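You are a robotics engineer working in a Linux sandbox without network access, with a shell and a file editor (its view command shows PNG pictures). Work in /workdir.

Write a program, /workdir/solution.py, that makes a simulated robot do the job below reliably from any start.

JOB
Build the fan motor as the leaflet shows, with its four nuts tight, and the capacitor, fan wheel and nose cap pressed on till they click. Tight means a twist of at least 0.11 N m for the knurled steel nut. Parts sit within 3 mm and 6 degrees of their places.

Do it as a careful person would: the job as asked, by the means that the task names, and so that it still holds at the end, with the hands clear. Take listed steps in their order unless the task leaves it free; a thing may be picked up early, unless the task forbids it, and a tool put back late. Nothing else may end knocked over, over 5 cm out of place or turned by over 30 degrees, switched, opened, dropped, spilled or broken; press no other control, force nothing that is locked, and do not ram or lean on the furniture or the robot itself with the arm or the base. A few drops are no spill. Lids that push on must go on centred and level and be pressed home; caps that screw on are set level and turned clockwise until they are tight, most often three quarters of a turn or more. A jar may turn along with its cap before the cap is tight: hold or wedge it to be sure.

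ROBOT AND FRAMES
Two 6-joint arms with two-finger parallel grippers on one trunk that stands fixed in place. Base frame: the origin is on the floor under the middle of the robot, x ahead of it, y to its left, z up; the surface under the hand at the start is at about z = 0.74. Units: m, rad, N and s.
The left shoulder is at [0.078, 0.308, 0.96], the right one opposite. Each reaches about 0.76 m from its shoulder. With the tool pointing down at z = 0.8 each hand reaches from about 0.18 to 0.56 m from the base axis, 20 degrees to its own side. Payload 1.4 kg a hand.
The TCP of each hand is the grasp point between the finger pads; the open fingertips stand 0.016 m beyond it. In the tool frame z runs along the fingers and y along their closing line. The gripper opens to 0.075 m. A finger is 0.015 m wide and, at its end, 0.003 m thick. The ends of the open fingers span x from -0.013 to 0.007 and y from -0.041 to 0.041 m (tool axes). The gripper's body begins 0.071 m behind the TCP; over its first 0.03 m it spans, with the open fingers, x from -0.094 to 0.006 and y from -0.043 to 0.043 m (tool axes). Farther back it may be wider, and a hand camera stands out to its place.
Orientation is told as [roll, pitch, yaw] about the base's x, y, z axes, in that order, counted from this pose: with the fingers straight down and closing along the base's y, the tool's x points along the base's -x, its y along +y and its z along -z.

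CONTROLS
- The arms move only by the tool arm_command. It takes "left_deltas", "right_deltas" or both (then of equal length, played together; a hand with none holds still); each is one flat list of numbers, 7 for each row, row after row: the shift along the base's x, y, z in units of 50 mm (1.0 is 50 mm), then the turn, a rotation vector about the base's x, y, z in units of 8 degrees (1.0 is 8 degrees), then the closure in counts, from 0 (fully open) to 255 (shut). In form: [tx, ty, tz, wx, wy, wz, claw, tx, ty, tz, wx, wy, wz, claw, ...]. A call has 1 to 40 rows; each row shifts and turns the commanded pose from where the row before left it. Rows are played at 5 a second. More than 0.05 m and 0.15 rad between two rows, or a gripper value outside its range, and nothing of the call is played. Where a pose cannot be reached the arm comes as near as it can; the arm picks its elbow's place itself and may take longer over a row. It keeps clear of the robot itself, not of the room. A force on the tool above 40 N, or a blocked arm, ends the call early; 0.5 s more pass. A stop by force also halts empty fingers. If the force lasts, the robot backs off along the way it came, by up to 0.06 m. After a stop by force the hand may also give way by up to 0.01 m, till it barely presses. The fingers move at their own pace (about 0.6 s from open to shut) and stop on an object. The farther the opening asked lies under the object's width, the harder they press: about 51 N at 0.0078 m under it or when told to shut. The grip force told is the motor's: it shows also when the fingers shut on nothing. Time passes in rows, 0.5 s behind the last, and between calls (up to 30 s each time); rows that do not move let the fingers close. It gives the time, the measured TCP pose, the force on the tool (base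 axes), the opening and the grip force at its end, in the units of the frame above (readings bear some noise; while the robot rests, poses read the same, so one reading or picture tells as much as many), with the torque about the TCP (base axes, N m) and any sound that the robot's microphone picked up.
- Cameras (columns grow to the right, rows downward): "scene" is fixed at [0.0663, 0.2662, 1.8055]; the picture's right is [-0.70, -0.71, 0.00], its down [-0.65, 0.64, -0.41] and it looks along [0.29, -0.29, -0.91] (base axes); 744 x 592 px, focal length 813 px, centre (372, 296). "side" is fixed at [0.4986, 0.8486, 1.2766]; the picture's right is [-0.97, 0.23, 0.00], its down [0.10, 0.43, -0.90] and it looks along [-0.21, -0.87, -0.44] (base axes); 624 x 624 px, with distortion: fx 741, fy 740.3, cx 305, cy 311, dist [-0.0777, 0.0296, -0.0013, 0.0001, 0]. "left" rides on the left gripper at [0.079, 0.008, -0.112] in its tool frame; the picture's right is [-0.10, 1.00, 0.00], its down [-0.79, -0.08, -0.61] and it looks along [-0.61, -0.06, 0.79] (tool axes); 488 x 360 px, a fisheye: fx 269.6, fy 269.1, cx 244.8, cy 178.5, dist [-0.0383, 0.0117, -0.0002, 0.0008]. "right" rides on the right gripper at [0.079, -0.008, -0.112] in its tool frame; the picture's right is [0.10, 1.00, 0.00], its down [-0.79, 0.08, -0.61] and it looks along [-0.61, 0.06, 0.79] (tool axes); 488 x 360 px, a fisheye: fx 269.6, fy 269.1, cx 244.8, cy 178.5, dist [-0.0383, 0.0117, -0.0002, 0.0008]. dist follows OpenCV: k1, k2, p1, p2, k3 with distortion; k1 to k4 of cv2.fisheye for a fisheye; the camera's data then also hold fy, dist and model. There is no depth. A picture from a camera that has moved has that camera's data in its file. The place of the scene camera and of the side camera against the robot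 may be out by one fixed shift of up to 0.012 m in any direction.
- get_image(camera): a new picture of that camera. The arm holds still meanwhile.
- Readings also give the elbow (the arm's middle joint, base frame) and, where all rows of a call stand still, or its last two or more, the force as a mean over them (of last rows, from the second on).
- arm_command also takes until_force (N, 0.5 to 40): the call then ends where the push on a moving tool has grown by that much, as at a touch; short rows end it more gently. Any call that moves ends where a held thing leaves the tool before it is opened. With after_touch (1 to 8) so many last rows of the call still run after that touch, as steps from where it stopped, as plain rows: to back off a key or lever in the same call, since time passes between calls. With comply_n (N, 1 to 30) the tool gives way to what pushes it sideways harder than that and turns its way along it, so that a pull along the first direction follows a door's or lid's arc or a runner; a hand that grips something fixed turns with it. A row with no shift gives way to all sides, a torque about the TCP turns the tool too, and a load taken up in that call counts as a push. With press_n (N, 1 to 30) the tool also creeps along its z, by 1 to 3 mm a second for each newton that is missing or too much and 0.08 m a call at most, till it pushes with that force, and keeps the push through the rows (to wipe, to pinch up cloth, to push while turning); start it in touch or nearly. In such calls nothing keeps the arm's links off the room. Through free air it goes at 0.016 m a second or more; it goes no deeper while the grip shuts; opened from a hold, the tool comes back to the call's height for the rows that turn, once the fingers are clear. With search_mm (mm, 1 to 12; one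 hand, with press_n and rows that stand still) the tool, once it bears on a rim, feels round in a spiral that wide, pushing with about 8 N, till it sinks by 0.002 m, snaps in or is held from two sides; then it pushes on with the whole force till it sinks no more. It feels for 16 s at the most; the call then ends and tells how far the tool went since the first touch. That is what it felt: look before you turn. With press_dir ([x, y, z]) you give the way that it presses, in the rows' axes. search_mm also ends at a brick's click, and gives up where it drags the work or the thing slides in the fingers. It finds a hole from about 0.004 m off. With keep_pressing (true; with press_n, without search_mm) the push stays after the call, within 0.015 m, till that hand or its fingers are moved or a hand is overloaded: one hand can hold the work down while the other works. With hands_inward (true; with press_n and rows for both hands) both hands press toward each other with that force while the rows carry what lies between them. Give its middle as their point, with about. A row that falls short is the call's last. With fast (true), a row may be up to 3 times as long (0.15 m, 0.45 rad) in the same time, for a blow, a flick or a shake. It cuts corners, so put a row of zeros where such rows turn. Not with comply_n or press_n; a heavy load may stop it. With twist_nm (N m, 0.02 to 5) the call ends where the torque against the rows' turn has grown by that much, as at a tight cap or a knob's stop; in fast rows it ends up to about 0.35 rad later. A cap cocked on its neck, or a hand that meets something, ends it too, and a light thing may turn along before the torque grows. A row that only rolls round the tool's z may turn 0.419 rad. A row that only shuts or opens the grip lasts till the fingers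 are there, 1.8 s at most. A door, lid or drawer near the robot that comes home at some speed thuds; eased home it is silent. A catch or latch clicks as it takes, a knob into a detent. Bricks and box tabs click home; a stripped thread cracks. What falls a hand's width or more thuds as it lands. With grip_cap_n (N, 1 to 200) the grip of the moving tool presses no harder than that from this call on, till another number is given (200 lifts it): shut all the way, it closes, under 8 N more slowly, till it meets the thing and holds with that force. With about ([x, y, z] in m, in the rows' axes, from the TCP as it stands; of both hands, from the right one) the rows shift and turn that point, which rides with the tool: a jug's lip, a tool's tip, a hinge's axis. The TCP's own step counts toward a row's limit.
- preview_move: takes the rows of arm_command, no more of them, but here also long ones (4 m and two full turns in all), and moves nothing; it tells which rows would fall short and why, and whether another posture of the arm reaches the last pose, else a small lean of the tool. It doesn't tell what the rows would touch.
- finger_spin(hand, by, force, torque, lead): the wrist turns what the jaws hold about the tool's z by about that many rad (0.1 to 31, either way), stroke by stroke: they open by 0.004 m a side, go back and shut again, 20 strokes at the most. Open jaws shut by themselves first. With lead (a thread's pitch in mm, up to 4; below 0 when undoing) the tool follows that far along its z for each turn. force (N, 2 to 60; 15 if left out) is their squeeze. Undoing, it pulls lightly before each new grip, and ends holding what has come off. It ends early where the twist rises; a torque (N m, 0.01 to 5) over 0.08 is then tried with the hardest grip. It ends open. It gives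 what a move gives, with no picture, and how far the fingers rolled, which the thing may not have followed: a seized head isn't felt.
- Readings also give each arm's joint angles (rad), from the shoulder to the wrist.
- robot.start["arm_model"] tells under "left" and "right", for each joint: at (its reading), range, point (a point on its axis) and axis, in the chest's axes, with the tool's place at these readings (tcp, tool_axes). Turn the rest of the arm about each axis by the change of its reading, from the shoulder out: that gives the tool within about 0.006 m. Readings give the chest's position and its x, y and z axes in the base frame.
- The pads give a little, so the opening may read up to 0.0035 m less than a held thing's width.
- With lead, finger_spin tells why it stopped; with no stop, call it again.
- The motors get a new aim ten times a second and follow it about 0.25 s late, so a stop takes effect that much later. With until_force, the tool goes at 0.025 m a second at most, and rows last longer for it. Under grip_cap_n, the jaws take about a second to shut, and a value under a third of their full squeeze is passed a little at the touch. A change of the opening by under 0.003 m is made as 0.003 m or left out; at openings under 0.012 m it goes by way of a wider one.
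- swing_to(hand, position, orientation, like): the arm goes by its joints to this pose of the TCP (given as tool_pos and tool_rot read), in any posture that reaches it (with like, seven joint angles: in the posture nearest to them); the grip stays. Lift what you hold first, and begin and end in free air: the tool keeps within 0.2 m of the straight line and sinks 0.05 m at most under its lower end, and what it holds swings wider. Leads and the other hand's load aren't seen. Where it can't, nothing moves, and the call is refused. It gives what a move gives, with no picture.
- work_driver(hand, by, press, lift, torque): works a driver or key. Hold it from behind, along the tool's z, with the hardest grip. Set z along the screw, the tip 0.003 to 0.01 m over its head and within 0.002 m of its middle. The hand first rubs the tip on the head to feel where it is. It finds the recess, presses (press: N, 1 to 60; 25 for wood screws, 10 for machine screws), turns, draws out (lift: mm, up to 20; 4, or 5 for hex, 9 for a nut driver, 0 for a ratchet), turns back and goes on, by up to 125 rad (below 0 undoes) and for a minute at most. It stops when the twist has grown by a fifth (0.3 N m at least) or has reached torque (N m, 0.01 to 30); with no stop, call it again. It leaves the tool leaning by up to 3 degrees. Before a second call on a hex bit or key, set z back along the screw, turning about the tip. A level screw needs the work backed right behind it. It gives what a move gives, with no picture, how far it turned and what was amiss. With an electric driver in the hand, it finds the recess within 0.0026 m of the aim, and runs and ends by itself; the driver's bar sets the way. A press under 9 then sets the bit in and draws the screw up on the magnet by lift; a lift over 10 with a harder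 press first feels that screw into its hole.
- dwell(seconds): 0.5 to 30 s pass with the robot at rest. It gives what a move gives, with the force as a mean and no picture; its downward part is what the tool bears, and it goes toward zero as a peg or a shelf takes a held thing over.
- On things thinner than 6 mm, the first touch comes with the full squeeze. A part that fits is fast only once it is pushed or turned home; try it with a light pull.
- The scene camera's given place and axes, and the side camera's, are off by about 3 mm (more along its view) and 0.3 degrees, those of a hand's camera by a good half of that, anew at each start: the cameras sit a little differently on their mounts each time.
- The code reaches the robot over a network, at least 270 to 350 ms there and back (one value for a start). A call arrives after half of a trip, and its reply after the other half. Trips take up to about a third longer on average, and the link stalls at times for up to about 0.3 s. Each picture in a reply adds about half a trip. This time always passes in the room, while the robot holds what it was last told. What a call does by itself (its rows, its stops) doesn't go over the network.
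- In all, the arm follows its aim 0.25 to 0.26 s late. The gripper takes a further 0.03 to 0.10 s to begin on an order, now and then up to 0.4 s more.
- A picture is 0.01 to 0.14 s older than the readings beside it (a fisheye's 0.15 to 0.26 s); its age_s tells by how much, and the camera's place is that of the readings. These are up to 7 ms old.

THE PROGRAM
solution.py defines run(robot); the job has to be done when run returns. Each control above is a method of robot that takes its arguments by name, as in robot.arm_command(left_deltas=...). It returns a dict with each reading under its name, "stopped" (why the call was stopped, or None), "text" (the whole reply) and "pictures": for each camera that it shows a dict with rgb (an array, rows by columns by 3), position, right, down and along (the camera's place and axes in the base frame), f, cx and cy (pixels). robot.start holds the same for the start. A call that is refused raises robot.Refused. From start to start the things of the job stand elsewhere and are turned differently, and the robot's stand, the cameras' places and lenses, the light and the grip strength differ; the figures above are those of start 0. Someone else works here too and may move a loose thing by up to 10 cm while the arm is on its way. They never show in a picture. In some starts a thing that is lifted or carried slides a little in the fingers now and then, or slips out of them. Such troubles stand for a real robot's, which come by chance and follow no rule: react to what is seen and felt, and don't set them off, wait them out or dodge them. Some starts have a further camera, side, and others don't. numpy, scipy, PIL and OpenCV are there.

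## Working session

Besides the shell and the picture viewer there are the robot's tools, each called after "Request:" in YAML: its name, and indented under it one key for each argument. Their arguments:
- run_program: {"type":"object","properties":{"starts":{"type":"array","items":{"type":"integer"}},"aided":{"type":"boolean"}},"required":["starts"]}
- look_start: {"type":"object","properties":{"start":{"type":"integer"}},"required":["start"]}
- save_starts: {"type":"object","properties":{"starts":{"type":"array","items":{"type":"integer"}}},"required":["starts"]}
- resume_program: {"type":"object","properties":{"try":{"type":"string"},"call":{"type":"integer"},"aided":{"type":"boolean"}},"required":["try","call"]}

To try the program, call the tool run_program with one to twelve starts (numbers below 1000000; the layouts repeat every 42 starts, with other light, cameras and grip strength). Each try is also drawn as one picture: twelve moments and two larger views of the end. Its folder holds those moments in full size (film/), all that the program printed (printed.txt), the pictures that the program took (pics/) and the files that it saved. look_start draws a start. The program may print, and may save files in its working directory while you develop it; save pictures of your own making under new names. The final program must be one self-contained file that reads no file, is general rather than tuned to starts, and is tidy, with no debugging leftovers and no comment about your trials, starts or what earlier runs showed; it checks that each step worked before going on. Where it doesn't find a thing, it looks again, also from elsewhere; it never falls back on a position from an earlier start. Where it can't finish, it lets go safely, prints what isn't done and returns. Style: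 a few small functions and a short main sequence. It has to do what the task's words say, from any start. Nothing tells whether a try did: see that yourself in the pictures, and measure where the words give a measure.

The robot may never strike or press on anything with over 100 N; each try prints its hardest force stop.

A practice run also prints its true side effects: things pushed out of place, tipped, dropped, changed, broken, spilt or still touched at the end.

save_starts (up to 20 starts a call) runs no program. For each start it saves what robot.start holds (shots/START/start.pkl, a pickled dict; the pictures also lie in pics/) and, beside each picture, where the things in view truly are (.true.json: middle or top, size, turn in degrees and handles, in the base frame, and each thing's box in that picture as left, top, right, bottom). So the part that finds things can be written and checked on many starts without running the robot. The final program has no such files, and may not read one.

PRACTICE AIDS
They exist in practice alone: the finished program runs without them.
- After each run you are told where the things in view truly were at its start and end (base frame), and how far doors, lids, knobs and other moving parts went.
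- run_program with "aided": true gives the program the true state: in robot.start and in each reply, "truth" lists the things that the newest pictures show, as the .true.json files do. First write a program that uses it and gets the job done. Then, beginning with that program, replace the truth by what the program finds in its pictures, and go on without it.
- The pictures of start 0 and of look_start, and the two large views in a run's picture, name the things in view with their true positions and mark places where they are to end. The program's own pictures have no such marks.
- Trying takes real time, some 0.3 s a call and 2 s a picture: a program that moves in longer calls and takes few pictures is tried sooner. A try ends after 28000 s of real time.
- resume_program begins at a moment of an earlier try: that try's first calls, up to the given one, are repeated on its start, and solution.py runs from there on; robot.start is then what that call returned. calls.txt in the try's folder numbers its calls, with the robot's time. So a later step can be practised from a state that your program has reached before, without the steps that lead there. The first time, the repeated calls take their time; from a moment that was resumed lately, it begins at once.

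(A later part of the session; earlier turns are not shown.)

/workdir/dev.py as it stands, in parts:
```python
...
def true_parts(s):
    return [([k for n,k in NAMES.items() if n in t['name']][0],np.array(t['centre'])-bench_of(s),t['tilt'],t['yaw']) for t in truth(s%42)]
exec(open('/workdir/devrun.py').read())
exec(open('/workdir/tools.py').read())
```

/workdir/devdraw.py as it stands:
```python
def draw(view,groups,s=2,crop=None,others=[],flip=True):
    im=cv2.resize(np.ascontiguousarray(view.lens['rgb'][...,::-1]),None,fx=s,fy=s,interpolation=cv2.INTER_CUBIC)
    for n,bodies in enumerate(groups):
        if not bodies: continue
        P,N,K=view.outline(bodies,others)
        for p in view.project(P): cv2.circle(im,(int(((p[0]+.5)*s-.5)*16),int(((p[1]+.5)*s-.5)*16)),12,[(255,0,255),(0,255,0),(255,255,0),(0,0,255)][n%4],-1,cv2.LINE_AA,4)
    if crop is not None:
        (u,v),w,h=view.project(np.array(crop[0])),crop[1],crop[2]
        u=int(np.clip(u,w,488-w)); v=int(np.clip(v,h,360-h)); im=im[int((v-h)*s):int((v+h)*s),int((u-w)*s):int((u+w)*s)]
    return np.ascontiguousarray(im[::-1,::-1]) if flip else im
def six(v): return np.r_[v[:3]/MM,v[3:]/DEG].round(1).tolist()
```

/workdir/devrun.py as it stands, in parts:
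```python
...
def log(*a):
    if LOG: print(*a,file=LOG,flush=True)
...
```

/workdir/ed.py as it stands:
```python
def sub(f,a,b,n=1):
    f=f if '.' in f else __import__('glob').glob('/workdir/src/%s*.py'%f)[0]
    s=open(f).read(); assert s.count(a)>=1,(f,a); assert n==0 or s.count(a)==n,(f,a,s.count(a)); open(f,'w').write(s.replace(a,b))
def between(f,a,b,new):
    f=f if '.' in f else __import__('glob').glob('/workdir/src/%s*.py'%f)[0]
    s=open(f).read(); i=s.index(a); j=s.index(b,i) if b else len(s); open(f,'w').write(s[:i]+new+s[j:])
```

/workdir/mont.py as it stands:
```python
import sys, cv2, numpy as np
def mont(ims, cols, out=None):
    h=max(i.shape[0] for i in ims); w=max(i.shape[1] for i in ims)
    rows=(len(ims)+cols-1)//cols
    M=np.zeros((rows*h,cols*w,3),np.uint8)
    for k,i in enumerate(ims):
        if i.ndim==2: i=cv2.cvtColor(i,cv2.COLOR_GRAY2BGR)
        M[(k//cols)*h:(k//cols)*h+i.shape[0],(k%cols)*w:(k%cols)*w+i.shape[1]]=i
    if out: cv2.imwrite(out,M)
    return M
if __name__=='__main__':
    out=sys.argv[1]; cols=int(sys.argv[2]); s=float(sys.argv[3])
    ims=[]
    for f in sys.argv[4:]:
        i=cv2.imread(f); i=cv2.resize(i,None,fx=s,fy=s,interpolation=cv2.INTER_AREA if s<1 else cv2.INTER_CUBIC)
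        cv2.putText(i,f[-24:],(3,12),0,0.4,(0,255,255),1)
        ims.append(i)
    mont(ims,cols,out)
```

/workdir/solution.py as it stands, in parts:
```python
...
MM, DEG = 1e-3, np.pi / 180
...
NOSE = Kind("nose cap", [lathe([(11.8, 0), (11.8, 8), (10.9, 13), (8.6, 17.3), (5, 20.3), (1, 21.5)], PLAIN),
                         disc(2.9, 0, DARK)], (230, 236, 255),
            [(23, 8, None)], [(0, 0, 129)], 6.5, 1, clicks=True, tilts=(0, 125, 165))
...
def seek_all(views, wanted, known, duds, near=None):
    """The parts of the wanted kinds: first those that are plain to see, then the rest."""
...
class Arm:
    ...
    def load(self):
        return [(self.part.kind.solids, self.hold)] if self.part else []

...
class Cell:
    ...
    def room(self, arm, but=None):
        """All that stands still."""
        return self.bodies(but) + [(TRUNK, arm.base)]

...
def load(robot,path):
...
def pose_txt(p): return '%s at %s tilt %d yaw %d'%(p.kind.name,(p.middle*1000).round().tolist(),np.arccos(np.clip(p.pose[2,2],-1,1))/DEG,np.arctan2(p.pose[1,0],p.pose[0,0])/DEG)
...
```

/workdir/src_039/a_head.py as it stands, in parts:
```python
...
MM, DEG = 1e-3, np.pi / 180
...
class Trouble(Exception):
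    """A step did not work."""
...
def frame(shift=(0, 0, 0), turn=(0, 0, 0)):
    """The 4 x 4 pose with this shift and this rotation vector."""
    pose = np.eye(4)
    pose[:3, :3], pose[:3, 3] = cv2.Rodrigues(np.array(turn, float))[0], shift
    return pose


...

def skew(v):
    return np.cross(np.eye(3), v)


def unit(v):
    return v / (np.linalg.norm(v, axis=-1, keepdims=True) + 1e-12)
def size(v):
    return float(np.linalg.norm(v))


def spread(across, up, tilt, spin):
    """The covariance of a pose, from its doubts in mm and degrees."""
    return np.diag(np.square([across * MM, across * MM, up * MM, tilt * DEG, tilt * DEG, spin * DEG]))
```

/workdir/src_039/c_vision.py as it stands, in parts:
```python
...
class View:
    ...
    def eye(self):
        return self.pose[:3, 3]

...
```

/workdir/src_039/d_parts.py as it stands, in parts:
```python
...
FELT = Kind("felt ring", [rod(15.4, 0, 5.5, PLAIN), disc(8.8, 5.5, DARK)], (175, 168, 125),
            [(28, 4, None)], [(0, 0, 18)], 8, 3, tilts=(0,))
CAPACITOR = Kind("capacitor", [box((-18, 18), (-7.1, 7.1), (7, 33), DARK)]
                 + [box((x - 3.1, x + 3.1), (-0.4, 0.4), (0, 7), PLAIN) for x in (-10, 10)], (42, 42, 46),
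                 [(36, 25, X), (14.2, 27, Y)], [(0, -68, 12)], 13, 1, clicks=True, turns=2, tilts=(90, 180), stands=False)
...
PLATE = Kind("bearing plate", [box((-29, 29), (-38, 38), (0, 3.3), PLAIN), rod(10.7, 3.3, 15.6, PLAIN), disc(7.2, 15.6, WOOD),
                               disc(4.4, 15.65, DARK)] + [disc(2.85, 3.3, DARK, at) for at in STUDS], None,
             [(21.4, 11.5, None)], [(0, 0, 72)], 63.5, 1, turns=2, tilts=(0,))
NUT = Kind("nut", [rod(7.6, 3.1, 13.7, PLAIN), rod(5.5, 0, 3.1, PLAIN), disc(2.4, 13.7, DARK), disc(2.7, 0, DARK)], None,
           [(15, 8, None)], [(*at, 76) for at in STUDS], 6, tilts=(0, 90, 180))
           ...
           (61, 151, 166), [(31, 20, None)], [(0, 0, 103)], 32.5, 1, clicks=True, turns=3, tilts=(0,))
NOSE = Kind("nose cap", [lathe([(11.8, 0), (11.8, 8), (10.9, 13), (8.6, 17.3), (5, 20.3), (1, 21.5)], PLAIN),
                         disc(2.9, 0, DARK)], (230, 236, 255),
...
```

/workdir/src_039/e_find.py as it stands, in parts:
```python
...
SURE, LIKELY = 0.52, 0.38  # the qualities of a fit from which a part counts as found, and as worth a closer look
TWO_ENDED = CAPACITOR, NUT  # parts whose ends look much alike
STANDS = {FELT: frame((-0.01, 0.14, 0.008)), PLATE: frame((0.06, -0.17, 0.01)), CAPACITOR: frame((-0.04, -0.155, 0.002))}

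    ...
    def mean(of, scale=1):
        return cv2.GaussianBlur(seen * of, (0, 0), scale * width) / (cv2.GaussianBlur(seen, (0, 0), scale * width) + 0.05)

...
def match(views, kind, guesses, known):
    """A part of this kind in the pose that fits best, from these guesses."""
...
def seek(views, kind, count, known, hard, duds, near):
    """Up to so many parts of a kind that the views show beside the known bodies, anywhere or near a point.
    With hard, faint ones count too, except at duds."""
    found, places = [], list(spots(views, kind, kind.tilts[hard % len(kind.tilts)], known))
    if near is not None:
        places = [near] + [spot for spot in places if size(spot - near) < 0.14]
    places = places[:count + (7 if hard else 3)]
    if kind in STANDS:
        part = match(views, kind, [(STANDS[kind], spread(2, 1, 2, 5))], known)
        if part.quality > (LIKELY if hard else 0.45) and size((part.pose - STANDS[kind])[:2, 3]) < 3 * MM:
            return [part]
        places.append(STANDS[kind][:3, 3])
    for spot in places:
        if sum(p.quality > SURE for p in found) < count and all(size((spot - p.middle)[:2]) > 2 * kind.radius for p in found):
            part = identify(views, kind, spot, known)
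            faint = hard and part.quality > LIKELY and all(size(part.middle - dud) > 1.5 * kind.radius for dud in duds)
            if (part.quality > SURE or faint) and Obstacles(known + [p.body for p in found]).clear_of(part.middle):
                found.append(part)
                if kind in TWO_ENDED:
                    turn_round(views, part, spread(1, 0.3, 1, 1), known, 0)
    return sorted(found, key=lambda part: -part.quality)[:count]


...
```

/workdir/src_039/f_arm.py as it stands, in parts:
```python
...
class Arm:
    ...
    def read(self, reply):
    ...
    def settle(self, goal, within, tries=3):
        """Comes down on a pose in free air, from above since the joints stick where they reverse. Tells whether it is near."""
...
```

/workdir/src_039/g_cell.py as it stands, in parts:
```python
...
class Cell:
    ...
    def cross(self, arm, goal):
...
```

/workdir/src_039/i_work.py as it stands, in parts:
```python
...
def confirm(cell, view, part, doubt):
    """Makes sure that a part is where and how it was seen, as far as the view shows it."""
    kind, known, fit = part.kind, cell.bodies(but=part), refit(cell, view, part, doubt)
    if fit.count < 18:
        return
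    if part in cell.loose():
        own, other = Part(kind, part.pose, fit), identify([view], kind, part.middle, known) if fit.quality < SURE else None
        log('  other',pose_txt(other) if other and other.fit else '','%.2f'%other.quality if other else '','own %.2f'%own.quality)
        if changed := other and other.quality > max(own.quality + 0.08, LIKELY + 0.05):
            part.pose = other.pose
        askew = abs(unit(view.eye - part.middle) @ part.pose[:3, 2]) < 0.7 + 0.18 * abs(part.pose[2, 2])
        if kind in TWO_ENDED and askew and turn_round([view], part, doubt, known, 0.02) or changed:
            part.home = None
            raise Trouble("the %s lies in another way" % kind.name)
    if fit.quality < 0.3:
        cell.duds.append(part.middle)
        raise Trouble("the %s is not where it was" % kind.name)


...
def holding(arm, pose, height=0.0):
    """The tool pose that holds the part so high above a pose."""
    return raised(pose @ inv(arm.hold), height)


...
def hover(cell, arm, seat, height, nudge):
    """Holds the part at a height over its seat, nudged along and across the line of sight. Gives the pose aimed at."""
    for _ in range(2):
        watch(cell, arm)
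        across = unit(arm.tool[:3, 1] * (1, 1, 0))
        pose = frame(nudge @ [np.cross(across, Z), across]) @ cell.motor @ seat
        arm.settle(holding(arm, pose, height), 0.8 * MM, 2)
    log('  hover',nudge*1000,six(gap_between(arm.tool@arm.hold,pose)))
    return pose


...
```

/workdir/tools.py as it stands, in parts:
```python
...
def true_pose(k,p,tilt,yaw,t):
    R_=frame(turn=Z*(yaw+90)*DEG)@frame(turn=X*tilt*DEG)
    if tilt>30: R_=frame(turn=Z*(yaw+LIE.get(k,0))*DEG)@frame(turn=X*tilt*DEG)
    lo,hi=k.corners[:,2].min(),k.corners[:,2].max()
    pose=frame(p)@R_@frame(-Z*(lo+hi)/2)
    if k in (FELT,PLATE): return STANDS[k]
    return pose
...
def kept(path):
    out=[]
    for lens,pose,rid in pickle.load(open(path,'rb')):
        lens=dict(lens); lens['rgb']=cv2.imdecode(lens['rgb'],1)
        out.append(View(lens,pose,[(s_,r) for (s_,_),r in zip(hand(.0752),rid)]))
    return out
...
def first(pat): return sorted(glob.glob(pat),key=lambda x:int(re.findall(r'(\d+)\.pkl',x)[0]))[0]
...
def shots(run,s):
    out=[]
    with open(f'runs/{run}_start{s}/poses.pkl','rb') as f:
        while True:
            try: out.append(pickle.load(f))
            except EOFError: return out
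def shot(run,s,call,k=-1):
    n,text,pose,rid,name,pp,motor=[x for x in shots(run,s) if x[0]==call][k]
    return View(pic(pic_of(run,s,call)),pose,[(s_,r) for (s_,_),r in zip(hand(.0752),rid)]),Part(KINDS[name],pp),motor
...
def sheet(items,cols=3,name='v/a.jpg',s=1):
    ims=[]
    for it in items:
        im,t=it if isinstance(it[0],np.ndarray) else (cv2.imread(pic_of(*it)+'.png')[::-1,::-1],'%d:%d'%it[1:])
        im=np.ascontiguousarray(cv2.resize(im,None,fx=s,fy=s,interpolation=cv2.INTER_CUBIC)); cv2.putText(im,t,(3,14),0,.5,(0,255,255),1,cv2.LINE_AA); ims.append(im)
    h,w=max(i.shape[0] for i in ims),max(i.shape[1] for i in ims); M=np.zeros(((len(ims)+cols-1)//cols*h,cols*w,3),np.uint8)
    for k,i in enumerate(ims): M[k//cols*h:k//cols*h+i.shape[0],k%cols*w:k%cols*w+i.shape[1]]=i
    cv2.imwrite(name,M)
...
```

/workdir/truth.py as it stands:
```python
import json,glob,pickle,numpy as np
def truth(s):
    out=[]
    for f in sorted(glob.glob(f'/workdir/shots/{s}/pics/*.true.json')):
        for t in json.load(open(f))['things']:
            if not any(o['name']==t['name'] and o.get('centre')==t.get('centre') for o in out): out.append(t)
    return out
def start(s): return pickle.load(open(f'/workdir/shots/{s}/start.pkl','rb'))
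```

```bash
cd /workdir && python3 - <<'E'
import glob,re
for f in sorted(glob.glob('runs/03[5-9]_start*/log.txt')):
    L=open(f).read().split('\n'); e=[l.replace('  ends capacitor ','').replace(' |','/').replace('TROUBLE the capacitor','!!')[:24] for l in L if l.startswith('  ends capacitor') or l.startswith('TROUBLE the capacitor')]
    if e and int(f.split('start')[1].split('/')[0])%42 not in (4,10,12,15,25,26,30,35,38,41): print(f[5:].split('/')[0],' ; '.join(e))
E
cat > t101.py <<'E'
exec(open('dev.py').read())
S=[x[0] for x in shots('039',698054) if x[4]=='capacitor']; print(S)
items=[]
for n in S[:12]:
    v,p,m=shot('039',698054,n)
    items.append((draw(v,[],3,(p.middle,40,40)),'%d'%n)); items.append((draw(v,[[p.body]],3,(p.middle,40,40)),''))
sheet(items,6)
E
python3 t101.py
```

```text
035_start175 0.53 61.2/ 0.47 49.8 ; !! is not where it was c ; 0.45 31.5/ 0.41 23.6 ; !! is not where it was c ; 0.45 30.5/ 0.38 20.5 ; !! is not where it was c ; 0.46 32.2/ 0.39 21.9 ; !! is not where it was c ; 0.48 34.2/ 0.39 22.4 ; !! is not where it was c ; 0.45 31.0/ 0.38 21.0 ; 0.51 45.3/ 0.41 33.1 ; 0.60 83.9/ 0.49 58.3 ; 0.51 50.8/ 0.43 41.3 ; 0.51 45.7/ 0.44 36.9
035_start186 0.64 54.0/ 0.48 52.8 ; !! is not where it was c ; 0.59 29.9/ 0.42 24.2 ; 0.60 31.1/ 0.42 25.1 ; !! is not where it was c ; 0.61 31.2/ 0.42 25.7 ; !! is not where it was c ; 0.58 29.6/ 0.43 25.9 ; !! is not where it was c ; 0.59 33.5/ 0.41 24.6
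035_start204 0.44 32.4/ 0.31 22.4 ; 0.31 18.1/ 0.29 9.6 ; !! is not where it was c ; 0.30 11.1/ 0.39 9.6 ; 0.23 3.2/ 0.29 4.5 ; 0.13 0.2/ 0.33 7.4 ; 0.30 6.4/ 0.34 5.2 ; 0.41 9.5/ 0.26 5.1 ; 0.27 6.6/ 0.21 2.8 ; 0.29 11.1/ 0.23 4.4 ; !! is not where it was c ; 0.35 9.2/ 0.26 3.8 ; !! is not where it was c ; 0.19 1.7/ 0.14 -0.6 ; 0.31 13.6/ 0.29 7.1 ; 0.34 15.5/ 0.36 10.0 ; 0.38 35.2/ 0.30 23.1 ; 0.30 7.9/ 0.23 4.3 ; 0.54 56.1/ 0.45 35.8 ; 0.37 34.7/ 0.36 27.9 ; 0.28 11.2/ 0.25 5.7 ; 0.41 39.7/ 0.32 27.2 ; 0.53 54.5/ 0.44 34.3 ; 0.36 31.8/ 0.35 27.8 ; 0.29 11.6/ 0.31 8.4 ; 0.40 36.6/ 0.30 23.7 ; 0.30 16.4/ 0.32 10.2 ; 0.33 19.9/ 0.28 8.9
035_start226 0.55 29.8/ 0.42 36.2 ; !! is not where it was c ; 0.51 39.9/ 0.52 33.9 ; !! is not where it was c ; 0.48 36.3/ 0.53 35.8 ; !! is not where it was c ; 0.49 38.0/ 0.50 32.6 ; !! is not where it was c ; 0.48 36.3/ 0.50 32.6 ; !! is not where it was c ; 0.49 37.7/ 0.53 34.6
035_start292 0.49 62.3/ 0.43 43.1 ; !! is not where it was c ; 0.46 34.4/ 0.30 12.9 ; !! is not where it was c ; 0.47 35.9/ 0.31 13.9 ; 0.28 10.8/ 0.18 0.3 ; 0.26 9.4/ 0.17 -0.6 ; !! does not sit in the f ; 0.46 33.5/ 0.30 12.8 ; !! is not where it was c ; 0.46 34.9/ 0.31 14.4 ; 0.29 11.8/ 0.19 0.9 ; 0.27 10.7/ 0.17 -1.2 ; 0.58 48.5/ 0.51 40.0 ; 0.71 41.3/ 0.57 40.7 ; 0.68 40.6/ 0.51 39.3
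035_start337 0.52 54.4/ 0.41 40.9 ; 0.59 27.8/ 0.41 22.3 ; 0.50 22.7/ 0.37 19.2 ; 0.59 43.7/ 0.45 33.8 ; 0.68 38.5/ 0.56 39.2 ; 0.61 35.4/ 0.45 32.6
035_start451 0.65 95.5/ 0.55 62.8 ; 0.42 25.6/ 0.34 15.2 ; 0.37 22.0/ 0.28 10.7 ; 0.55 45.8/ 0.51 36.2 ; 0.70 39.1/ 0.54 38.0 ; 0.71 41.7/ 0.55 43.1
035_start630 0.68 84.7/ 0.51 58.8 ; 0.57 20.2/ 0.56 18.3 ; 0.54 16.2/ 0.52 16.2
036_start211 0.59 70.5/ 0.50 57.9/
036_start217 0.66 96.5/ 0.58 76.3/ ; 0.58 46.9/ 0.53 40.2/ ; 0.53 33.5/ 0.43 31.0/ ; 0.36 14.9/ 0.31 14.4/ ; 0.62 49.3/ 0.53 44.0/ ; 0.55 39.9/ 0.55 33.2/
036_start228 0.75 84.9/ 0.63 87.8/ ; 0.46 23.5/ 0.47 29.9/ ; 0.69 56.9/ 0.55 46.2/ ; 0.56 42.4/ 0.55 33.9/ ; 0.68 55.2/ 0.55 46.6/ ; 0.57 43.6/ 0.53 32.3/ ; 0.69 56.8/ 0.55 46.6/ ; 0.70 40.3/ 0.54 38.1/ ; 0.66 49.2/ 0.51 41.0/ ; 0.79 46.6/ 0.62 46.8/
036_start241 0.72 108.0/ 0.64 77.6/
036_start242 0.70 94.1/ 0.59 74.7/
036_start246 0.64 93.2/ 0.56 65.8/ ; 0.47 24.7/ 0.39 21.5/ ; 0.70 63.5/ 0.55 45.5/ ; 0.82 49.3/ 0.64 51.4/
036_start268 0.51 30.7/ 0.48 33.7/ ; 0.18 1.1/ 0.20 2.1/ ; 0.43 22.5/ 0.39 21.2/ ; 0.66 57.5/ 0.59 48.7/ ; 0.79 46.1/ 0.61 45.5/
037_start56 0.69 101.1/ 0.55 65.2/ ; 0.56 42.2/ 0.59 40.3/ ; 0.64 56.2/ 0.60 48.1/
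037_start59 0.64 94.3/ 0.55 71.3/ ; 0.54 39.3/ 0.57 31.5/ ; 0.66 57.7/ 0.58 43.0/
037_start62 0.66 79.8/ 0.57 67.5/
037_start63 0.74 98.4/ 0.65 80.5/ ; 0.60 46.7/ 0.74 44.9/ ; 0.68 60.7/ 0.60 46.5/
037_start64 0.70 101.4/ 0.58 68.6/
037_start65 0.71 95.2/ 0.52 71.4/ ; 0.71 57.9/ 0.55 43.4/
037_start66 0.78 99.2/ 0.65 90.7/ ; 0.70 55.6/ 0.53 42.6/
037_start69 0.68 96.8/ 0.62 77.6/ ; 0.70 40.7/ 0.54 39.7/
037_start71 0.69 75.9/ 0.59 73.1/
037_start75 0.66 77.8/ 0.55 68.2/ ; 0.43 27.4/ 0.48 29.9/ ; !! lies in another way c ; 0.47 28.0/ 0.43 27.5/ ; 0.66 54.5/ 0.58 48.0/ ; 0.63 47.6/ 0.49 38.9/
037_start79 0.66 86.5/ 0.57 74.9/ ; 0.54 33.2/ 0.40 23.3/ ; 0.67 53.6/ 0.53 43.7/
037_start81 0.72 91.0/ 0.60 65.8/ ; 0.55 39.9/ 0.52 32.3/ ; 0.63 53.8/ 0.61 48.6/
038_start102 0.77 83.4/ 0.63 86.6/ ; 0.53 17.9/ 0.43 20.5/ ; 0.69 56.2/ 0.56 48.6/ ; 0.70 55.5/ 0.54 44.7/
038_start103 0.70 91.5/ 0.65 68.4/ ; 0.74 44.2/ 0.57 42.3/
038_start112 0.65 82.5/ 0.51 66.0/ ; 0.48 30.7/ 0.43 20.0/ ; 0.71 65.4/ 0.62 48.3/
038_start115 0.72 107.9/ 0.64 79.3/ ; 0.54 38.7/ 0.49 29.2/ ; 0.63 54.8/ 0.63 50.0/
038_start116 0.68 90.7/ 0.59 72.4/ ; 0.57 35.4/ 0.43 27.1/ ; 0.71 57.1/ 0.56 47.1/
038_start120 0.66 99.4/ 0.59 71.0/ ; 0.51 31.1/ 0.38 21.4/ ; 0.70 59.1/ 0.57 47.0/ ; !! is not where it was c ; 0.72 49.2/ 0.53 38.7/ ; 0.71 56.3/ 0.55 46.0/
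038_start124 0.62 89.0/ 0.56 63.2/ ; 0.48 32.1/ 0.41 22.2/ ; 0.38 29.4/ 0.33 25.8/
038_start91 0.66 95.0/ 0.61 82.0/ ; 0.49 29.4/ 0.42 24.1/ ; !! lies in another way c ; 0.48 29.0/ 0.38 22.0/ ; 0.71 58.7/ 0.57 49.3/ ; 0.71 54.1/ 0.53 43.5/
039_start20134 0.60 37.1/ 0.57 43.5/ ; 0.31 11.4/ 0.33 15.2/ ; 0.62 53.1/ 0.58 45.4/
039_start451293 0.74 85.5/ 0.64 66.4/ ; 0.59 47.4/ 0.72 43.4/ ; 0.66 58.9/ 0.59 45.1/
039_start522695 0.74 98.9/ 0.61 86.4/ ; 0.59 39.1/ 0.44 28.0/ ; 0.70 58.0/ 0.57 47.6/
039_start698054 0.76 112.6/ 0.63 77.4/ ; 0.54 37.6/ 0.58 38.2/ ; !! lies in another way c ; !! does not go in call 2 ; 0.68 57.4/ 0.51 26.8/ ; 0.62 48.8/ 0.50 28.4/ ; 0.65 54.8/ 0.59 48.3/
039_start729160 0.61 87.4/ 0.56 63.0/ ; 0.47 30.3/ 0.39 19.9/ ; 0.70 59.0/ 0.58 47.5/
039_start79859 0.67 103.9/ 0.58 75.9/ ; 0.56 43.4/ 0.59 32.7/ ; 0.68 61.9/ 0.60 45.6/
039_start807383 0.67 105.0/ 0.60 79.2/ ; 0.55 41.9/ 0.58 32.0/ ; 0.70 62.9/ 0.61 47.0/
039_start853462 0.68 96.7/ 0.55 62.4/
039_start8913 0.71 97.1/ 0.59 77.2/ ; 0.53 32.5/ 0.41 25.0/ ; 0.71 58.7/ 0.60 51.4/
[58, 64, 66, 69, 72, 74, 77, 80, 85, 88, 90, 93, 108, 111, 125, 127, 141, 144, 157, 160, 173, 176, 190, 193, 208, 211, 227, 236, 236, 239, 242, 245, 248, 250, 259, 259, 264, 267, 270, 273, 275, 278, 282, 287, 290, 292, 295, 313]
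```

```bash
cd /workdir && cat > t102.py <<'E'
exec(open('dev.py').read())
import collections
d=collections.defaultdict(lambda:collections.defaultdict(list))
for s in range(42):
    for k,p,tilt,yaw in true_parts(s):
        key=(round(p[2]*500)*2,int(round(tilt/4)*4))
        if k is PLATE: key+=(round(p[0]*1000),round(p[1]*1000),round(yaw))
        d[k.name][key].append(s)
for k,v in d.items():
    print(k)
    for key,ss in sorted(v.items()): print('   ',key,ss if len(ss)<14 else len(ss))
E
python3 t102.py
```

```text
bronze bush
    (8, 0) 42
felt ring
    (12, 0) 42
core
    (18, 0) 42
rotor
    (18, 88) [18]
    (62, 0) 41
red collar
    (6, 0) 42
sleeve
    (-2, 0) [40]
    (10, 0) 167
bearing plate
    (18, 0, 60, -170, -90) 42
nut
    (-4, 0) 20
    (-4, 88) [15, 18, 19, 25, 30, 31, 31, 32, 32, 35]
    (-4, 180) [7, 30, 30, 36, 36]
    (8, 0) 133
capacitor
    (0, 64) [28]
    (4, 112) [40]
    (4, 116) [16]
    (4, 120) [36]
    (6, 112) [6]
    (6, 128) [18]
    (8, 88) 26
    (18, 0) [4, 10, 12, 15, 25, 26, 30, 35, 41]
    (20, 0) [38]
fan wheel
    (12, 8) [6]
    (14, 0) [4, 12, 18, 27, 34, 36, 39]
    (14, 4) [26, 40]
    (14, 8) [19]
    (16, 4) [1, 2, 22, 24, 29, 31, 37]
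    (18, 4) [11, 28, 38]
    (18, 8) [23]
    (20, 0) 18
    (20, 4) [0, 8]
```

```bash
cd /workdir && python3 - <<'E'
from ed import *
sub('e_find','STANDS = {FELT: frame((-0.01, 0.14, 0.008)), PLATE: frame((0.06, -0.17, 0.01)), CAPACITOR: frame((-0.04, -0.155, 0.002))}',
'''STANDS = {FELT: [(-10, 140, 8)], PLATE: [(60, -170, 10)],  # the places that the bench's stands hold parts in
          CAPACITOR: [(x, -155, 2) for x in range(-56, -23, 4)]}''')
between('e_find','    if kind in STANDS:','    for spot in places:','''    if kind in STANDS:
        stands = np.array(STANDS[kind]) * MM
        part = match(views, kind, [(frame(stand), spread(2, 1, 2, 5)) for stand in stands], known)
        if part.quality > (LIKELY if hard else 0.45) and min(size((part.middle - stand)[:2]) for stand in stands) < 3 * MM:
            return [part]
        places.append(stands.mean(0))
''')
sub('d_parts','[(11.8, 0), (11.8, 8), (10.9, 13), (8.6, 17.3), (5, 20.3), (1, 21.5)]','[(12, 0), (12, 8.3), (11.1, 12.7), (8.6, 16.4), (5.1, 18.9), (0.8, 20)]')
sub('e_find','TWO_ENDED = CAPACITOR, NUT  # parts whose ends look much alike\n','')
sub('e_find','if kind in TWO_ENDED:','if kind in (CAPACITOR, NUT):  # their ends look much alike')
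sub('i_work','if kind in TWO_ENDED and askew','if kind is NUT and askew')
sub('i_work','''        arm.settle(holding(arm, pose, height), 0.8 * MM, 2)
''','''        arm.settle(holding(arm, pose, height), 0.8 * MM, 2)
        if size((arm.tool @ arm.hold - pose)[:2, 3]) > 0.015:
            raise Trouble("the arm does not get over the seat")
''')
sub('a_head','''def skew(v):
    return np.cross(np.eye(3), v)


''','')
sub('tools.py','return STANDS[k]','return frame(np.array(STANDS[k][0])*MM)')
E
grep -n skew src/*.py *.py | grep -v askew | head -5; cat src/c_vision.py src/e_chain.py
```

```text
solution.py:64:def skew(v):
# ---------------------------------------------------------------- pictures

FAINT = 7  # the colour step that counts as half an edge in good light
COMPASS = np.array([(np.cos(a), np.sin(a), 0) for a in np.arange(8) * np.pi / 4])


class View:
    """A hand camera's picture, with the camera's pose and the robot's own bodies as seen from there."""

    def __init__(self, picture, pose, riders):
        self.lens, self.pose, self.riders = picture, pose, riders
        self.rgb = cv2.GaussianBlur(picture["rgb"].astype(np.float32), (0, 0), 0.6)
        if riders:
            self.balance()

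    @property
    def eye(self):
        return self.pose[:3, 3]

    @property
    def hand(self):
        return moved(self.pose, self.riders)

    def balance(self):
        """Scales the colours so that the mat is a grey of 150."""
        points = np.mgrid[-0.18:0.1:0.01, -0.39:0.37:0.01, 0:1].reshape(3, -1).T
        points = points[self.shows(points)]
        points = points[~hidden(self.hand, self.eye, points)]
        if len(points) > 20:
            self.rgb *= (150 / (np.median(self.colours(self.project(points)), axis=0) + 1)).astype(np.float32)

    def project(self, points):
        own, lens = (points - self.eye) @ self.pose[:3, :3], self.lens
        off = np.hypot(own[..., 0], own[..., 1]) + 1e-12
        angle = np.minimum(np.arctan2(off, own[..., 2]), 1.5)
        bent = angle * np.polyval(np.r_[lens["dist"][::-1], 1], angle ** 2)
        return own[..., :2] * (bent / off)[..., None] * [lens["f"], lens["fy"]] + [lens["cx"], lens["cy"]]

    def rays(self, pixels):
        lens = self.lens
        flat = (np.asarray(pixels, float) - [lens["cx"], lens["cy"]]) / [lens["f"], lens["fy"]]
        bent = angle = np.linalg.norm(flat, axis=-1, keepdims=True)
        for _ in range(5):
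            angle = bent / np.polyval(np.r_[lens["dist"][::-1], 1], angle ** 2)
        return np.concatenate([unit(flat) * np.sin(angle), np.cos(angle)], -1) @ self.pose[:3, :3].T

    def shows(self, points):
        middle = np.array(self.rgb.shape[1::-1]) / 2
        off = self.project(points) - middle
        return (np.abs(off) < middle - 4).all(-1) & (np.linalg.norm(off, axis=-1) < 1.09 * middle[0])

    def colours(self, pixels):
        grid = pixels.astype(np.float32).reshape(len(pixels), -1, 2)
        found = cv2.remap(self.rgb, grid, None, cv2.INTER_LINEAR, borderMode=cv2.BORDER_REPLICATE)
        return found.reshape(*pixels.shape[:-1], 3)

    def outline(self, bodies, others):
        """Points some 3 pixels apart on the visible edges of the bodies, with their normals and keys."""
        placed = [(s, pose) for solids, pose in bodies for s in solids if s.key is not UNSEEN]
        edges = np.vstack([s.edges @ pose[:3, :3].T + np.outer((1, 0, 0, 0), pose[:3, 3]) for s, pose in placed])
        keys = np.vstack([np.tile(s.key, (len(s.edges), 1)) for s, _ in placed])
        points = edges[:, 0]
        facing = np.einsum("nkj,nj->nk", edges[:, 2:], self.eye - points) > 0
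        crease = facing.all(1) & ((edges[:, 2] * edges[:, 3]).sum(1) < 0.6) & ~keys.any(1)
        keep = np.flatnonzero(((facing[:, 0] != facing[:, 1]) | crease) & self.shows(points))
        along = self.project(points[keep] + edges[keep, 1]) - self.project(points[keep])
        spaced = np.diff(np.cumsum(np.linalg.norm(along, axis=1)) // 3, prepend=0) > 0
        keep, along = keep[spaced], along[spaced]
        seen = ~hidden(bodies + others + self.hand, self.eye, points[keep])
        keep, normals = keep[seen], unit(along[seen]) @ [[0, 1], [-1, 0]]
        outward = self.project(points[keep] + MM * (edges[keep, 2] + edges[keep, 3])) - self.project(points[keep])
        return points[keep], normals * np.where((normals * outward).sum(1) < 0, -1, 1)[:, None], keys[keep]

    def edges_near(self, points, normals, keys, reach):
        """The strongest colour steps along each normal: their offsets in pixels and their weights."""
        steps = np.arange(-reach - 1.5, reach + 1.6, 0.5)
        lines = self.project(points)[:, None] + steps[:, None] * normals[:, None]
        sideways = (normals @ [[0, 1], [-1, 0]])[:, None]
        colour = sum(self.colours(lines + k * sideways) for k in (-1.2, 0, 1.2)) / 3
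        change = colour[:, :-4] - colour[:, 4:]
        light = change.mean(2, keepdims=True)
        plain = np.sqrt(light[..., 0] ** 2 + 4 * ((change - light) ** 2).sum(2))
        strength = np.where(keys.any(1)[:, None], np.einsum("nsj,nj->ns", change, keys), plain)
        left, mid, right = strength[:, :-2], strength[:, 1:-1], strength[:, 2:]
        faint = FAINT * np.clip((colour[:, 3:-3].mean(2) + 20) / 120, 0.6, 1)
        weight = np.where((mid >= left) & (mid > right) & (mid > 0), mid ** 2 / (mid ** 2 + faint ** 2), 0)
        offset = steps[3:-3] + np.clip(0.25 * (left - right) / np.minimum(left - 2 * mid + right, -1e-6), -0.25, 0.25)
        best = np.argsort(-weight, axis=1)[:, :4]
        return np.take_along_axis(offset, best, 1), np.take_along_axis(weight, best, 1)


def best_step(slopes, offsets, weights, start, tries):
    """The step, in units of its doubt, that puts most outline points on edges; with its information."""
    steps = start + RANDOM.normal(size=(tries, 6)) * (np.arange(tries) > 0)[:, None]
    offsets = offsets + (slopes @ start)[:, None]
    widest = np.clip(0.5 * np.median(np.linalg.norm(slopes, axis=1)), 1.0, 5.0) if tries > 1 else 1.0
    trust = min(0.4, 4 / np.sqrt(len(slopes)))
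    squares = (slopes[:, :, None] * slopes[:, None]).reshape(-1, 36)
    for k, width in enumerate(np.r_[np.geomspace(widest, 0.7, 7), 0.6, 0.6, 0.6]):
        miss = (offsets - (steps @ slopes.T)[..., None]).astype(np.float32)
        match = weights * np.exp(-0.5 * (miss / np.float32(width)) ** 2)
        total = match.sum(2) + 0.3
        score = trust * np.log(total / 0.3).sum(1) - 0.5 * (steps ** 2).sum(1)
        keep = np.argsort(-score)[:32 - 3 * k]
        steps, miss, match, total = steps[keep], miss[keep], match[keep], total[keep]
        info = ((1 - 0.3 / total) @ squares).reshape(-1, 6, 6) * trust / width ** 2
        pull = ((match * miss).sum(2) / total) @ slopes * trust / width ** 2 - steps
        steps = steps + np.linalg.solve(info + np.eye(6), pull[..., None])[..., 0]
    return steps[0], info[0], np.minimum(total[0] - 0.3, 1)


class Fit:
    """The motion that lays some bodies on their edges in the views; doubt is its covariance about a centre.

    quality is the share of their visible outline that lies on edges, weakest that share on their worst
    side, count the number of outline points, info the inverse covariance that the pictures alone give.
    """

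    def __init__(self, views, bodies, doubt, centre, others=(), tries=300):
        self.motion, self.step, self.info = np.eye(4), np.zeros(6), np.zeros((6, 6))
        self.quality = self.weakest = self.count = 0
        root = np.linalg.cholesky(doubt)
        for first in (True, False, False):
            rows = [self.measure(view, view.outline(moved(self.motion, bodies), list(others)), centre, root, first)
                    for view in views]
            if not any(rows):
                return
            slopes, sides, offsets, weights = (np.vstack(column) for column in zip(*filter(None, rows)))
            step, info, match = best_step(slopes, offsets, weights, inv(root) @ self.step, tries if first else 1)
            self.step, self.info = root @ step, inv(root).T @ info @ inv(root)
            self.motion = twist(self.step, centre)
            self.quality, self.count = float(match.mean()), len(match)
            self.weakest = ((match @ sides + 0.3) / (sides.sum(0) + 1)).min()

    @property
    def evidence(self):
        """How many more outline points lie on edges than would by chance."""
        return (self.quality - 0.2) * self.count

    def measure(self, view, outline, centre, root, wide):
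        points, normals, keys = outline
        if len(points) < 4:
            return None
        pixels = view.project(points)
        slope = np.stack([((view.project(points + 1e-5 * a) - pixels) * normals).sum(1) / 1e-5 for a in np.eye(3)], 1)
        slopes = np.c_[slope, np.cross(points - centre - self.step[:3], slope)] @ root
        reach = np.clip(2.5 * np.percentile(np.linalg.norm(slopes, axis=1), 80) + 2, 3, 45) if wide else 3
        sides = np.maximum(unit(np.cross(points - view.eye, points - centre - self.step[:3]) * (1, 1, 0)) @ COMPASS.T, 0) ** 4
        return (slopes, sides, *view.edges_near(points, normals, keys, round(reach)))


# ---------------------------------------------------------------- an arm's joints

LINKS = [frame(shift) for shift in ((0, 0, 0), (0.02, 0, 0), (0, 0, 0.264), (0.245, 0, 0.06), (0.074, 0, 0), (0, 0, 0))]
AXES = np.array([Z, Y, Y, Y, Z, X])
FLANGE = frame((0.1663, 0, -0.044), Y * np.pi / 2)
LIMITS = np.array([(-2.0, 2.0), (-1.5, 2.0), (-1.15, 1.46), (-1.52, 1.52), (-1.5, 1.5), (-2.04, 2.04)])
FULL_REACH, EASY_REACH = 0.512, 0.503  # from the shoulder to the wrist
GAINS = np.array([300, 300, 300, 15, 10, 10])  # how stiff the joints are, N m per rad
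MASSES = np.array([0, 0, 1.2, 0.75, 0.55, 0.35, 0.6])  # lumped at the joints and in the hand, kg


def chain(angles):
    """The poses of the six joints and of the tool, seen from the shoulder."""
    poses = [np.eye(4)]
    for link, axis, angle in zip(LINKS, AXES, angles):
        poses.append(poses[-1] @ link @ frame(turn=axis * angle))
    return np.array(poses[1:] + [poses[-1] @ FLANGE])


def angles_for(tools, reach=1.0):
    """The joint angles that give these tool poses; where the arm would stretch past a reach, drawn in level."""
    wrists = tools @ inv(FLANGE)
    yaw = np.arctan2(wrists[..., 1, 3], wrists[..., 0, 3])
    cos, sin = np.cos(yaw)[..., None], np.sin(yaw)[..., None]
    x, y, z = cos * wrists[..., 0, :] + sin * wrists[..., 1, :], cos * wrists[..., 1, :] - sin * wrists[..., 0, :], wrists[..., 2, :]
    pitch, swing = np.arctan2(-z[..., 0], x[..., 0]), np.arcsin(np.clip(y[..., 0], -1, 1))
    out, up = x[..., 3] - 0.02 - 0.074 * np.cos(pitch), z[..., 3] + 0.074 * np.sin(pitch)
    out = np.minimum(out, np.sqrt(np.maximum(reach ** 2 - up ** 2, 0)))
    upper, lower = size(LINKS[2][:3, 3]), size(LINKS[3][:3, 3])
    bend = np.arccos(np.clip((out ** 2 + up ** 2 - upper ** 2 - lower ** 2) / (2 * upper * lower), -1, 1))
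    shoulder = np.arctan2(out, up) - np.arctan2(lower * np.sin(bend), upper + lower * np.cos(bend))
    elbow = bend - np.arctan2(0.245, 0.06)
    return np.stack([yaw, shoulder, elbow, pitch - shoulder - elbow, swing, np.arctan2(-y[..., 2], y[..., 1])], -1)


def leeway(angles):
    """How far the joints stay from their limits."""
    return np.minimum(angles - LIMITS[:, 0], LIMITS[:, 1] - angles).min(-1)


def push_torques(angles, force):
    """The torques at the joints with which the tool exerts a force."""
    poses = chain(angles)
    return np.array([np.cross(poses[6, :3, 3] - pose[:3, 3], force) @ pose[:3, :3] @ axis for pose, axis in zip(poses, AXES)])


def weight_torques(angles):
    poses = chain(angles)
    places = np.vstack([poses[:6, :3, 3], carry(poses[6], (-0.04, 0, -0.09))])
    return np.array([np.cross(MASSES[k:] @ (places[k:] - places[k]), -9.81 * Z) @ poses[k, :3, :3] @ AXES[k]
                     for k in range(6)])
```

```bash
cd /workdir && cat > build.py <<'E'
import sys,glob,re,ast
s=''.join(open(f).read() for f in sorted(glob.glob('/workdir/src/*.py')))
out='/workdir/solution.py'
if sys.argv[1:2]==['--final']:
    s=''.join(l for l in s.splitlines(True) if not re.match(r'\s*log(_\w+)?\(',l))
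    assert not re.search(r'(?<![.\w])log(_\w+)?\(|# dev|six\(|_txt\(',s)
    out=(sys.argv[2:]+[out])[0]
else:
    for f in sys.argv[1:]: s+='\n'+open(f).read()
open(out,'w').write(s.rstrip()+'\n'); compile(s,'solution.py','exec')
E
python3 build.py --final v/final.py && wc -l v/final.py && awk 'length>120{print FILENAME":"FNR": "length}' v/final.py | wc -l && awk 'length>120' v/final.py
cat > t103.py <<'E'
exec(open('dev.py').read())
cases=[(r,int(s)) for r,s in (re.match(r'runs/(\d+)_start(\d+)',f).groups() for f in sorted(glob.glob('runs/03[7-9]_start*'))) if glob.glob(f'runs/{r}_start{s}/views_*.pkl') and glob.glob(f'runs/{r}_start{s}/ck_survey*.pkl')]
for r,s in cases[int(sys.argv[1])::2]:
    vs=kept(first(f'runs/{r}_start{s}/views_*.pkl')); cell=load(R,first(f'runs/{r}_start{s}/ck_survey*.pkl'))
    old=[p for p in cell.parts if p.kind in (NOSE,CAPACITOR)]; cell.parts=[p for p in cell.parts if p not in old]
    new=seek_all(vs,[CAPACITOR,NOSE],cell.room(cell.arms[0]),[])
    t=''
    for k in (CAPACITOR,NOSE):
        a,b=([p for p in l if p.kind is k] for l in (old,new))
        t+=' | %s %s -> %s'%(k.name[:4],'%.2f'%a[0].quality if a else None,'%.2f'%b[0].quality if b else None)
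        if a and b and (size(a[0].middle-b[0].middle)>.002 or a[0].pose[:3,2]@b[0].pose[:3,2]<.97): t+=' DIFF %s vs %s'%(pose_txt(a[0]),pose_txt(b[0]))
        elif b: t+=' tilt %d'%(np.arccos(np.clip(b[0].pose[2,2],-1,1))/DEG)
    print(r,s%42,t,flush=True)
E
(timeout 500 python3 t103.py 0 > o1.txt 2>&1 &) ; timeout 500 python3 t103.py 1; sleep 8; cat o1.txt
```

```text
1690 v/final.py
41
                    rows.append(np.c_[a + along * (b - a), np.tile(np.r_[(b - a) / count, normals.ravel()], (count, 1))])
        sides = np.maximum(unit(np.cross(points - view.eye, points - centre - self.step[:3]) * (1, 1, 0)) @ COMPASS.T, 0) ** 4
    def __init__(self, name, solids, tint, grips, seats, depth, drop=0, clicks=False, turns=ROUND, tilts=(0, 90), stands=True):
                 [(36, 25, X), (14.2, 27, Y)], [(0, -68, 12)], 13, 1, clicks=True, turns=2, tilts=(90, 180), stands=False)
ROTOR = Kind("rotor", [rod(3.9, 0, 92, PLAIN), rod(2.9, 92, 123.5, PLAIN), rod(6.4, 14, 23, PLAIN), rod(16.55, 27, 40.7, PLAIN),
PLATE = Kind("bearing plate", [box((-29, 29), (-38, 38), (0, 3.3), PLAIN), rod(10.7, 3.3, 15.6, PLAIN), disc(7.2, 15.6, WOOD),
NUT = Kind("nut", [rod(7.6, 3.1, 13.7, PLAIN), rod(5.5, 0, 3.1, PLAIN), disc(2.4, 13.7, DARK), disc(2.7, 0, DARK)], None,
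        return np.minimum([0.02] + self.gaps(carry(pose, other.points)) + other.gaps(carry(inv(pose), self.points)), 0.02)
    x, y, z = cos * wrists[..., 0, :] + sin * wrists[..., 1, :], cos * wrists[..., 1, :] - sin * wrists[..., 0, :], wrists[..., 2, :]
    return np.array([np.cross(poses[6, :3, 3] - pose[:3, 3], force) @ pose[:3, :3] @ axis for pose, axis in zip(poses, AXES)])
        return cv2.GaussianBlur(seen * of, (0, 0), scale * width) / (cv2.GaussianBlur(seen, (0, 0), scale * width) + 0.05)
        seen = cv2.erode(view.shows(points) * np.floor(cv2.remap(bare(view, known), pixels, None, cv2.INTER_NEAREST)), None)
    if turned := other.quality > max(own.quality + margin, LIKELY) and (not own.fit or other.fit.evidence > own.fit.evidence):
    """The fit of a part in its seat or straight above it, its height there, and whether it is caught on its way down."""
        if part.quality > (LIKELY if hard else 0.45) and min(size((part.middle - stand)[:2]) for stand in stands) < 3 * MM:
        if sum(p.quality > SURE for p in found) < count and all(size((spot - p.middle)[:2]) > 2 * kind.radius for p in found):
    for hard, kind in itertools.product((False, True), (PLATE, FELT, FAN, CORE, BUSH, COLLAR, CAPACITOR, SLEEVE, NUT, ROTOR, NOSE)):
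        fingers = Fit([View(robot.start["pictures"][side], self.mount, [])], hand(self.opening), spread(1.5, 1.5, 0.2, 0.2),
        return View(reply["pictures"][self.side], pose, moved(inv(pose), moved(self.tool, hand(self.opening)) + [(TRUNK, self.base)]))
        """Fits known bodies to the view, with some mm of extra doubt; gives the fit and the arm's errors that follow."""
            count = int(max(8 * (np.linalg.norm(steps, axis=2) / (speed / 5, 0.145)).max(), abs(stop - last)[2] / 0.09)) + 1
            stops += [self.angles_to(twist(step * (k + 1) / count, last[:3, 3]) @ last, reach=FULL_REACH) for k in range(count)]
        """Comes down on a pose in free air, from above since the joints stick where they reverse. Tells whether it is near."""
    return np.array([frame(point, Z * heading) @ frame(turn=-Y * lean) @ DOWN for heading in headings for lean in leans])
                far = Fit([view], moved(motion, self.built()), spread(doubt, doubt, doubt / 2, doubt), centre, others, 1200)
            up, down = ([arm.angles_to(arm.above(pose, h), reach=EASY_REACH) for h in steps_to(top - pose[2, 3], 0.04)] for pose in ends)
            stops = np.clip([*up, *down[::-1], arm.angles_to(goal, reach=FULL_REACH)], LIMITS[:, 0] + 0.02, LIMITS[:, 1] - 0.02)
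            height = next((h for h in np.arange(0, 0.15, 0.01) if world.gaps_to(fingers, arm.above(arm.tool, h)).min() > 0.006), 0)
            step = (floor_at(place - 0.016 * back) - floor_at(place + 0.016 * back)) * (floor < 0)  # keeps off the mat's edge
    """A cost that grows as the bodies, on a way through some poses, come near to things; infinite where they collide."""
        cost = max(cost, 3 * np.exp(-gaps / (1.5 * MM)).sum() + np.exp(-gaps.min() / (5 * MM)) + 30 * (gaps.min() < 0.3 * MM))
                + self.crowded(tool, width, TO_TAKE) + 6 * hidden(self.room, eye, carry(pose, self.kind.solids[0].points)).mean())
        """The best move from a pose to one of some goals, which have extra costs. The bodies beside go with the part."""
        after = places[0] @ BACK_OFF if way == "hand" else raised(places[0], 0.03 if way == "mat" else kind.depth + 0.02)
                costs[places[0, ..., 1, 2] * np.sign(arm.shoulder[1, 3]) > -0.5] = np.inf  # the wrist keeps to its own side
        return cheapest(self.best(pose, goals, costs, "hand", [giver], waiting) for giver, goals, costs, waiting in self.meetings)
        own, other = Part(kind, part.pose, fit), identify([view], kind, part.middle, known) if fit.quality < SURE else None
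        swings = [twist(np.r_[0, 0, 0, angle * arm.tool[:3, 1]], carry(arm.tool, PINCH)) for angle in (0, -0.3, 0.3, -0.6, 0.6)]
        far = match([view], part.kind, [(swing @ raised(part.pose, -drop), loose) for swing in swings for drop in drops], known)
    arm.go(centre, *[frame((r * np.cos(a), r * np.sin(a), 0)) @ centre for r in radii for a in circle], centre, force=force)
        for k, piece in enumerate(np.array_split(raised(arc[1:], max(lift, 0) - 0.7 * MM), len(arc) // 2 if lift < MM else 1)):
037 17  | capa 0.63 -> 0.63 tilt 90 | nose 0.49 -> 0.55 tilt 0
037 21  | capa 0.74 -> 0.74 tilt 90 | nose 0.55 -> 0.56 tilt 130
037 23  | capa 0.72 -> 0.71 tilt 89 | nose 0.55 -> 0.53 tilt 0
037 27  | capa 0.68 -> 0.68 tilt 90 | nose 0.62 -> 0.55 tilt 0
037 33  | capa 0.65 -> 0.65 tilt 90 | nose 0.45 -> 0.43 tilt 0
037 39  | capa 0.72 -> 0.72 tilt 90 | nose 0.55 -> 0.55 tilt 0
038 19  | capa 0.75 -> 0.75 tilt 89 | nose 0.59 -> 0.55 tilt 0
038 28  | capa 0.65 -> 0.65 tilt 60 | nose 0.51 -> 0.51 tilt 0
038 31  | capa 0.72 -> 0.72 tilt 90 | nose 0.53 -> 0.49 tilt 0
038 35  | capa 0.60 -> 0.60 tilt 0 | nose 0.44 -> 0.46 tilt 0
038 40  | capa 0.63 -> 0.63 tilt 114 | nose 0.56 -> 0.51 tilt 0
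038 15  | capa 0.54 -> 0.55 tilt 1 | nose 0.54 -> 0.55 tilt 0
039 3  | capa 0.74 -> 0.74 tilt 90 | nose 0.60 -> 0.61 tilt 0
039 26  | capa 0.48 -> 0.47 tilt 0 | nose 0.47 -> 0.47 tilt 0
039 30  | capa 0.56 -> 0.56 tilt 2 | nose 0.52 -> 0.53 tilt 0
039 17  | capa 0.66 -> 0.66 tilt 90 | nose 0.51 -> 0.57 tilt 0
039 22  | capa 0.68 -> 0.69 tilt 90 | nose 0.51 -> 0.54 tilt 112
039 38  | capa None -> 0.49 tilt 2 | nose 0.59 -> 0.51 tilt 0
037 14  | capa 0.68 -> 0.68 tilt 89 | nose 0.60 -> 0.55 tilt 0
037 20  | capa 0.66 -> 0.66 tilt 89 | nose 0.50 -> 0.51 tilt 0
037 22  | capa 0.70 -> 0.72 tilt 90 | nose 0.50 -> 0.54 tilt 111
037 24  | capa 0.78 -> 0.78 tilt 89 | nose 0.56 -> 0.58 tilt 0
037 29  | capa 0.70 -> 0.70 tilt 89 | nose 0.58 -> 0.57 tilt 0
037 37  | capa 0.65 -> 0.65 tilt 89 | nose 0.65 -> 0.62 tilt 0
038 18  | capa 0.77 -> 0.77 tilt 50 | nose 0.51 -> 0.50 tilt 0
038 25  | capa 0.66 -> 0.66 tilt 0 | nose 0.55 -> 0.54 tilt 0
038 30  | capa 0.60 -> 0.60 tilt 2 | nose 0.55 -> 0.54 tilt 0
038 32  | capa 0.67 -> 0.67 tilt 89 | nose 0.61 -> 0.60 tilt 0
038 36  | capa 0.67 -> 0.66 tilt 122 | nose 0.70 -> 0.67 tilt 0
038 7  | capa 0.65 -> 0.65 tilt 90 | nose 0.73 -> 0.71 tilt 154
039 16  | capa 0.61 -> 0.61 tilt 64 | nose 0.69 -> 0.68 tilt 0
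039 5  | capa 0.73 -> 0.74 tilt 89 | nose 0.59 -> 0.53 DIFF nose cap at [-43.0, -459.0, -1.0] tilt 106 yaw 179 vs nose cap at [-42.0, -465.0, -4.0] tilt 146 yaw -36
039 14  | capa 0.76 -> 0.76 tilt 90 | nose 0.64 -> 0.61 tilt 0
039 40  | capa 0.62 -> 0.61 tilt 114 | nose 0.50 -> 0.48 tilt 0
039 17  | capa 0.67 -> 0.67 tilt 90 | nose 0.55 -> 0.62 tilt 0
039 9  | capa 0.71 -> 0.70 tilt 90 | nose 0.49 -> 0.47 tilt 0
```

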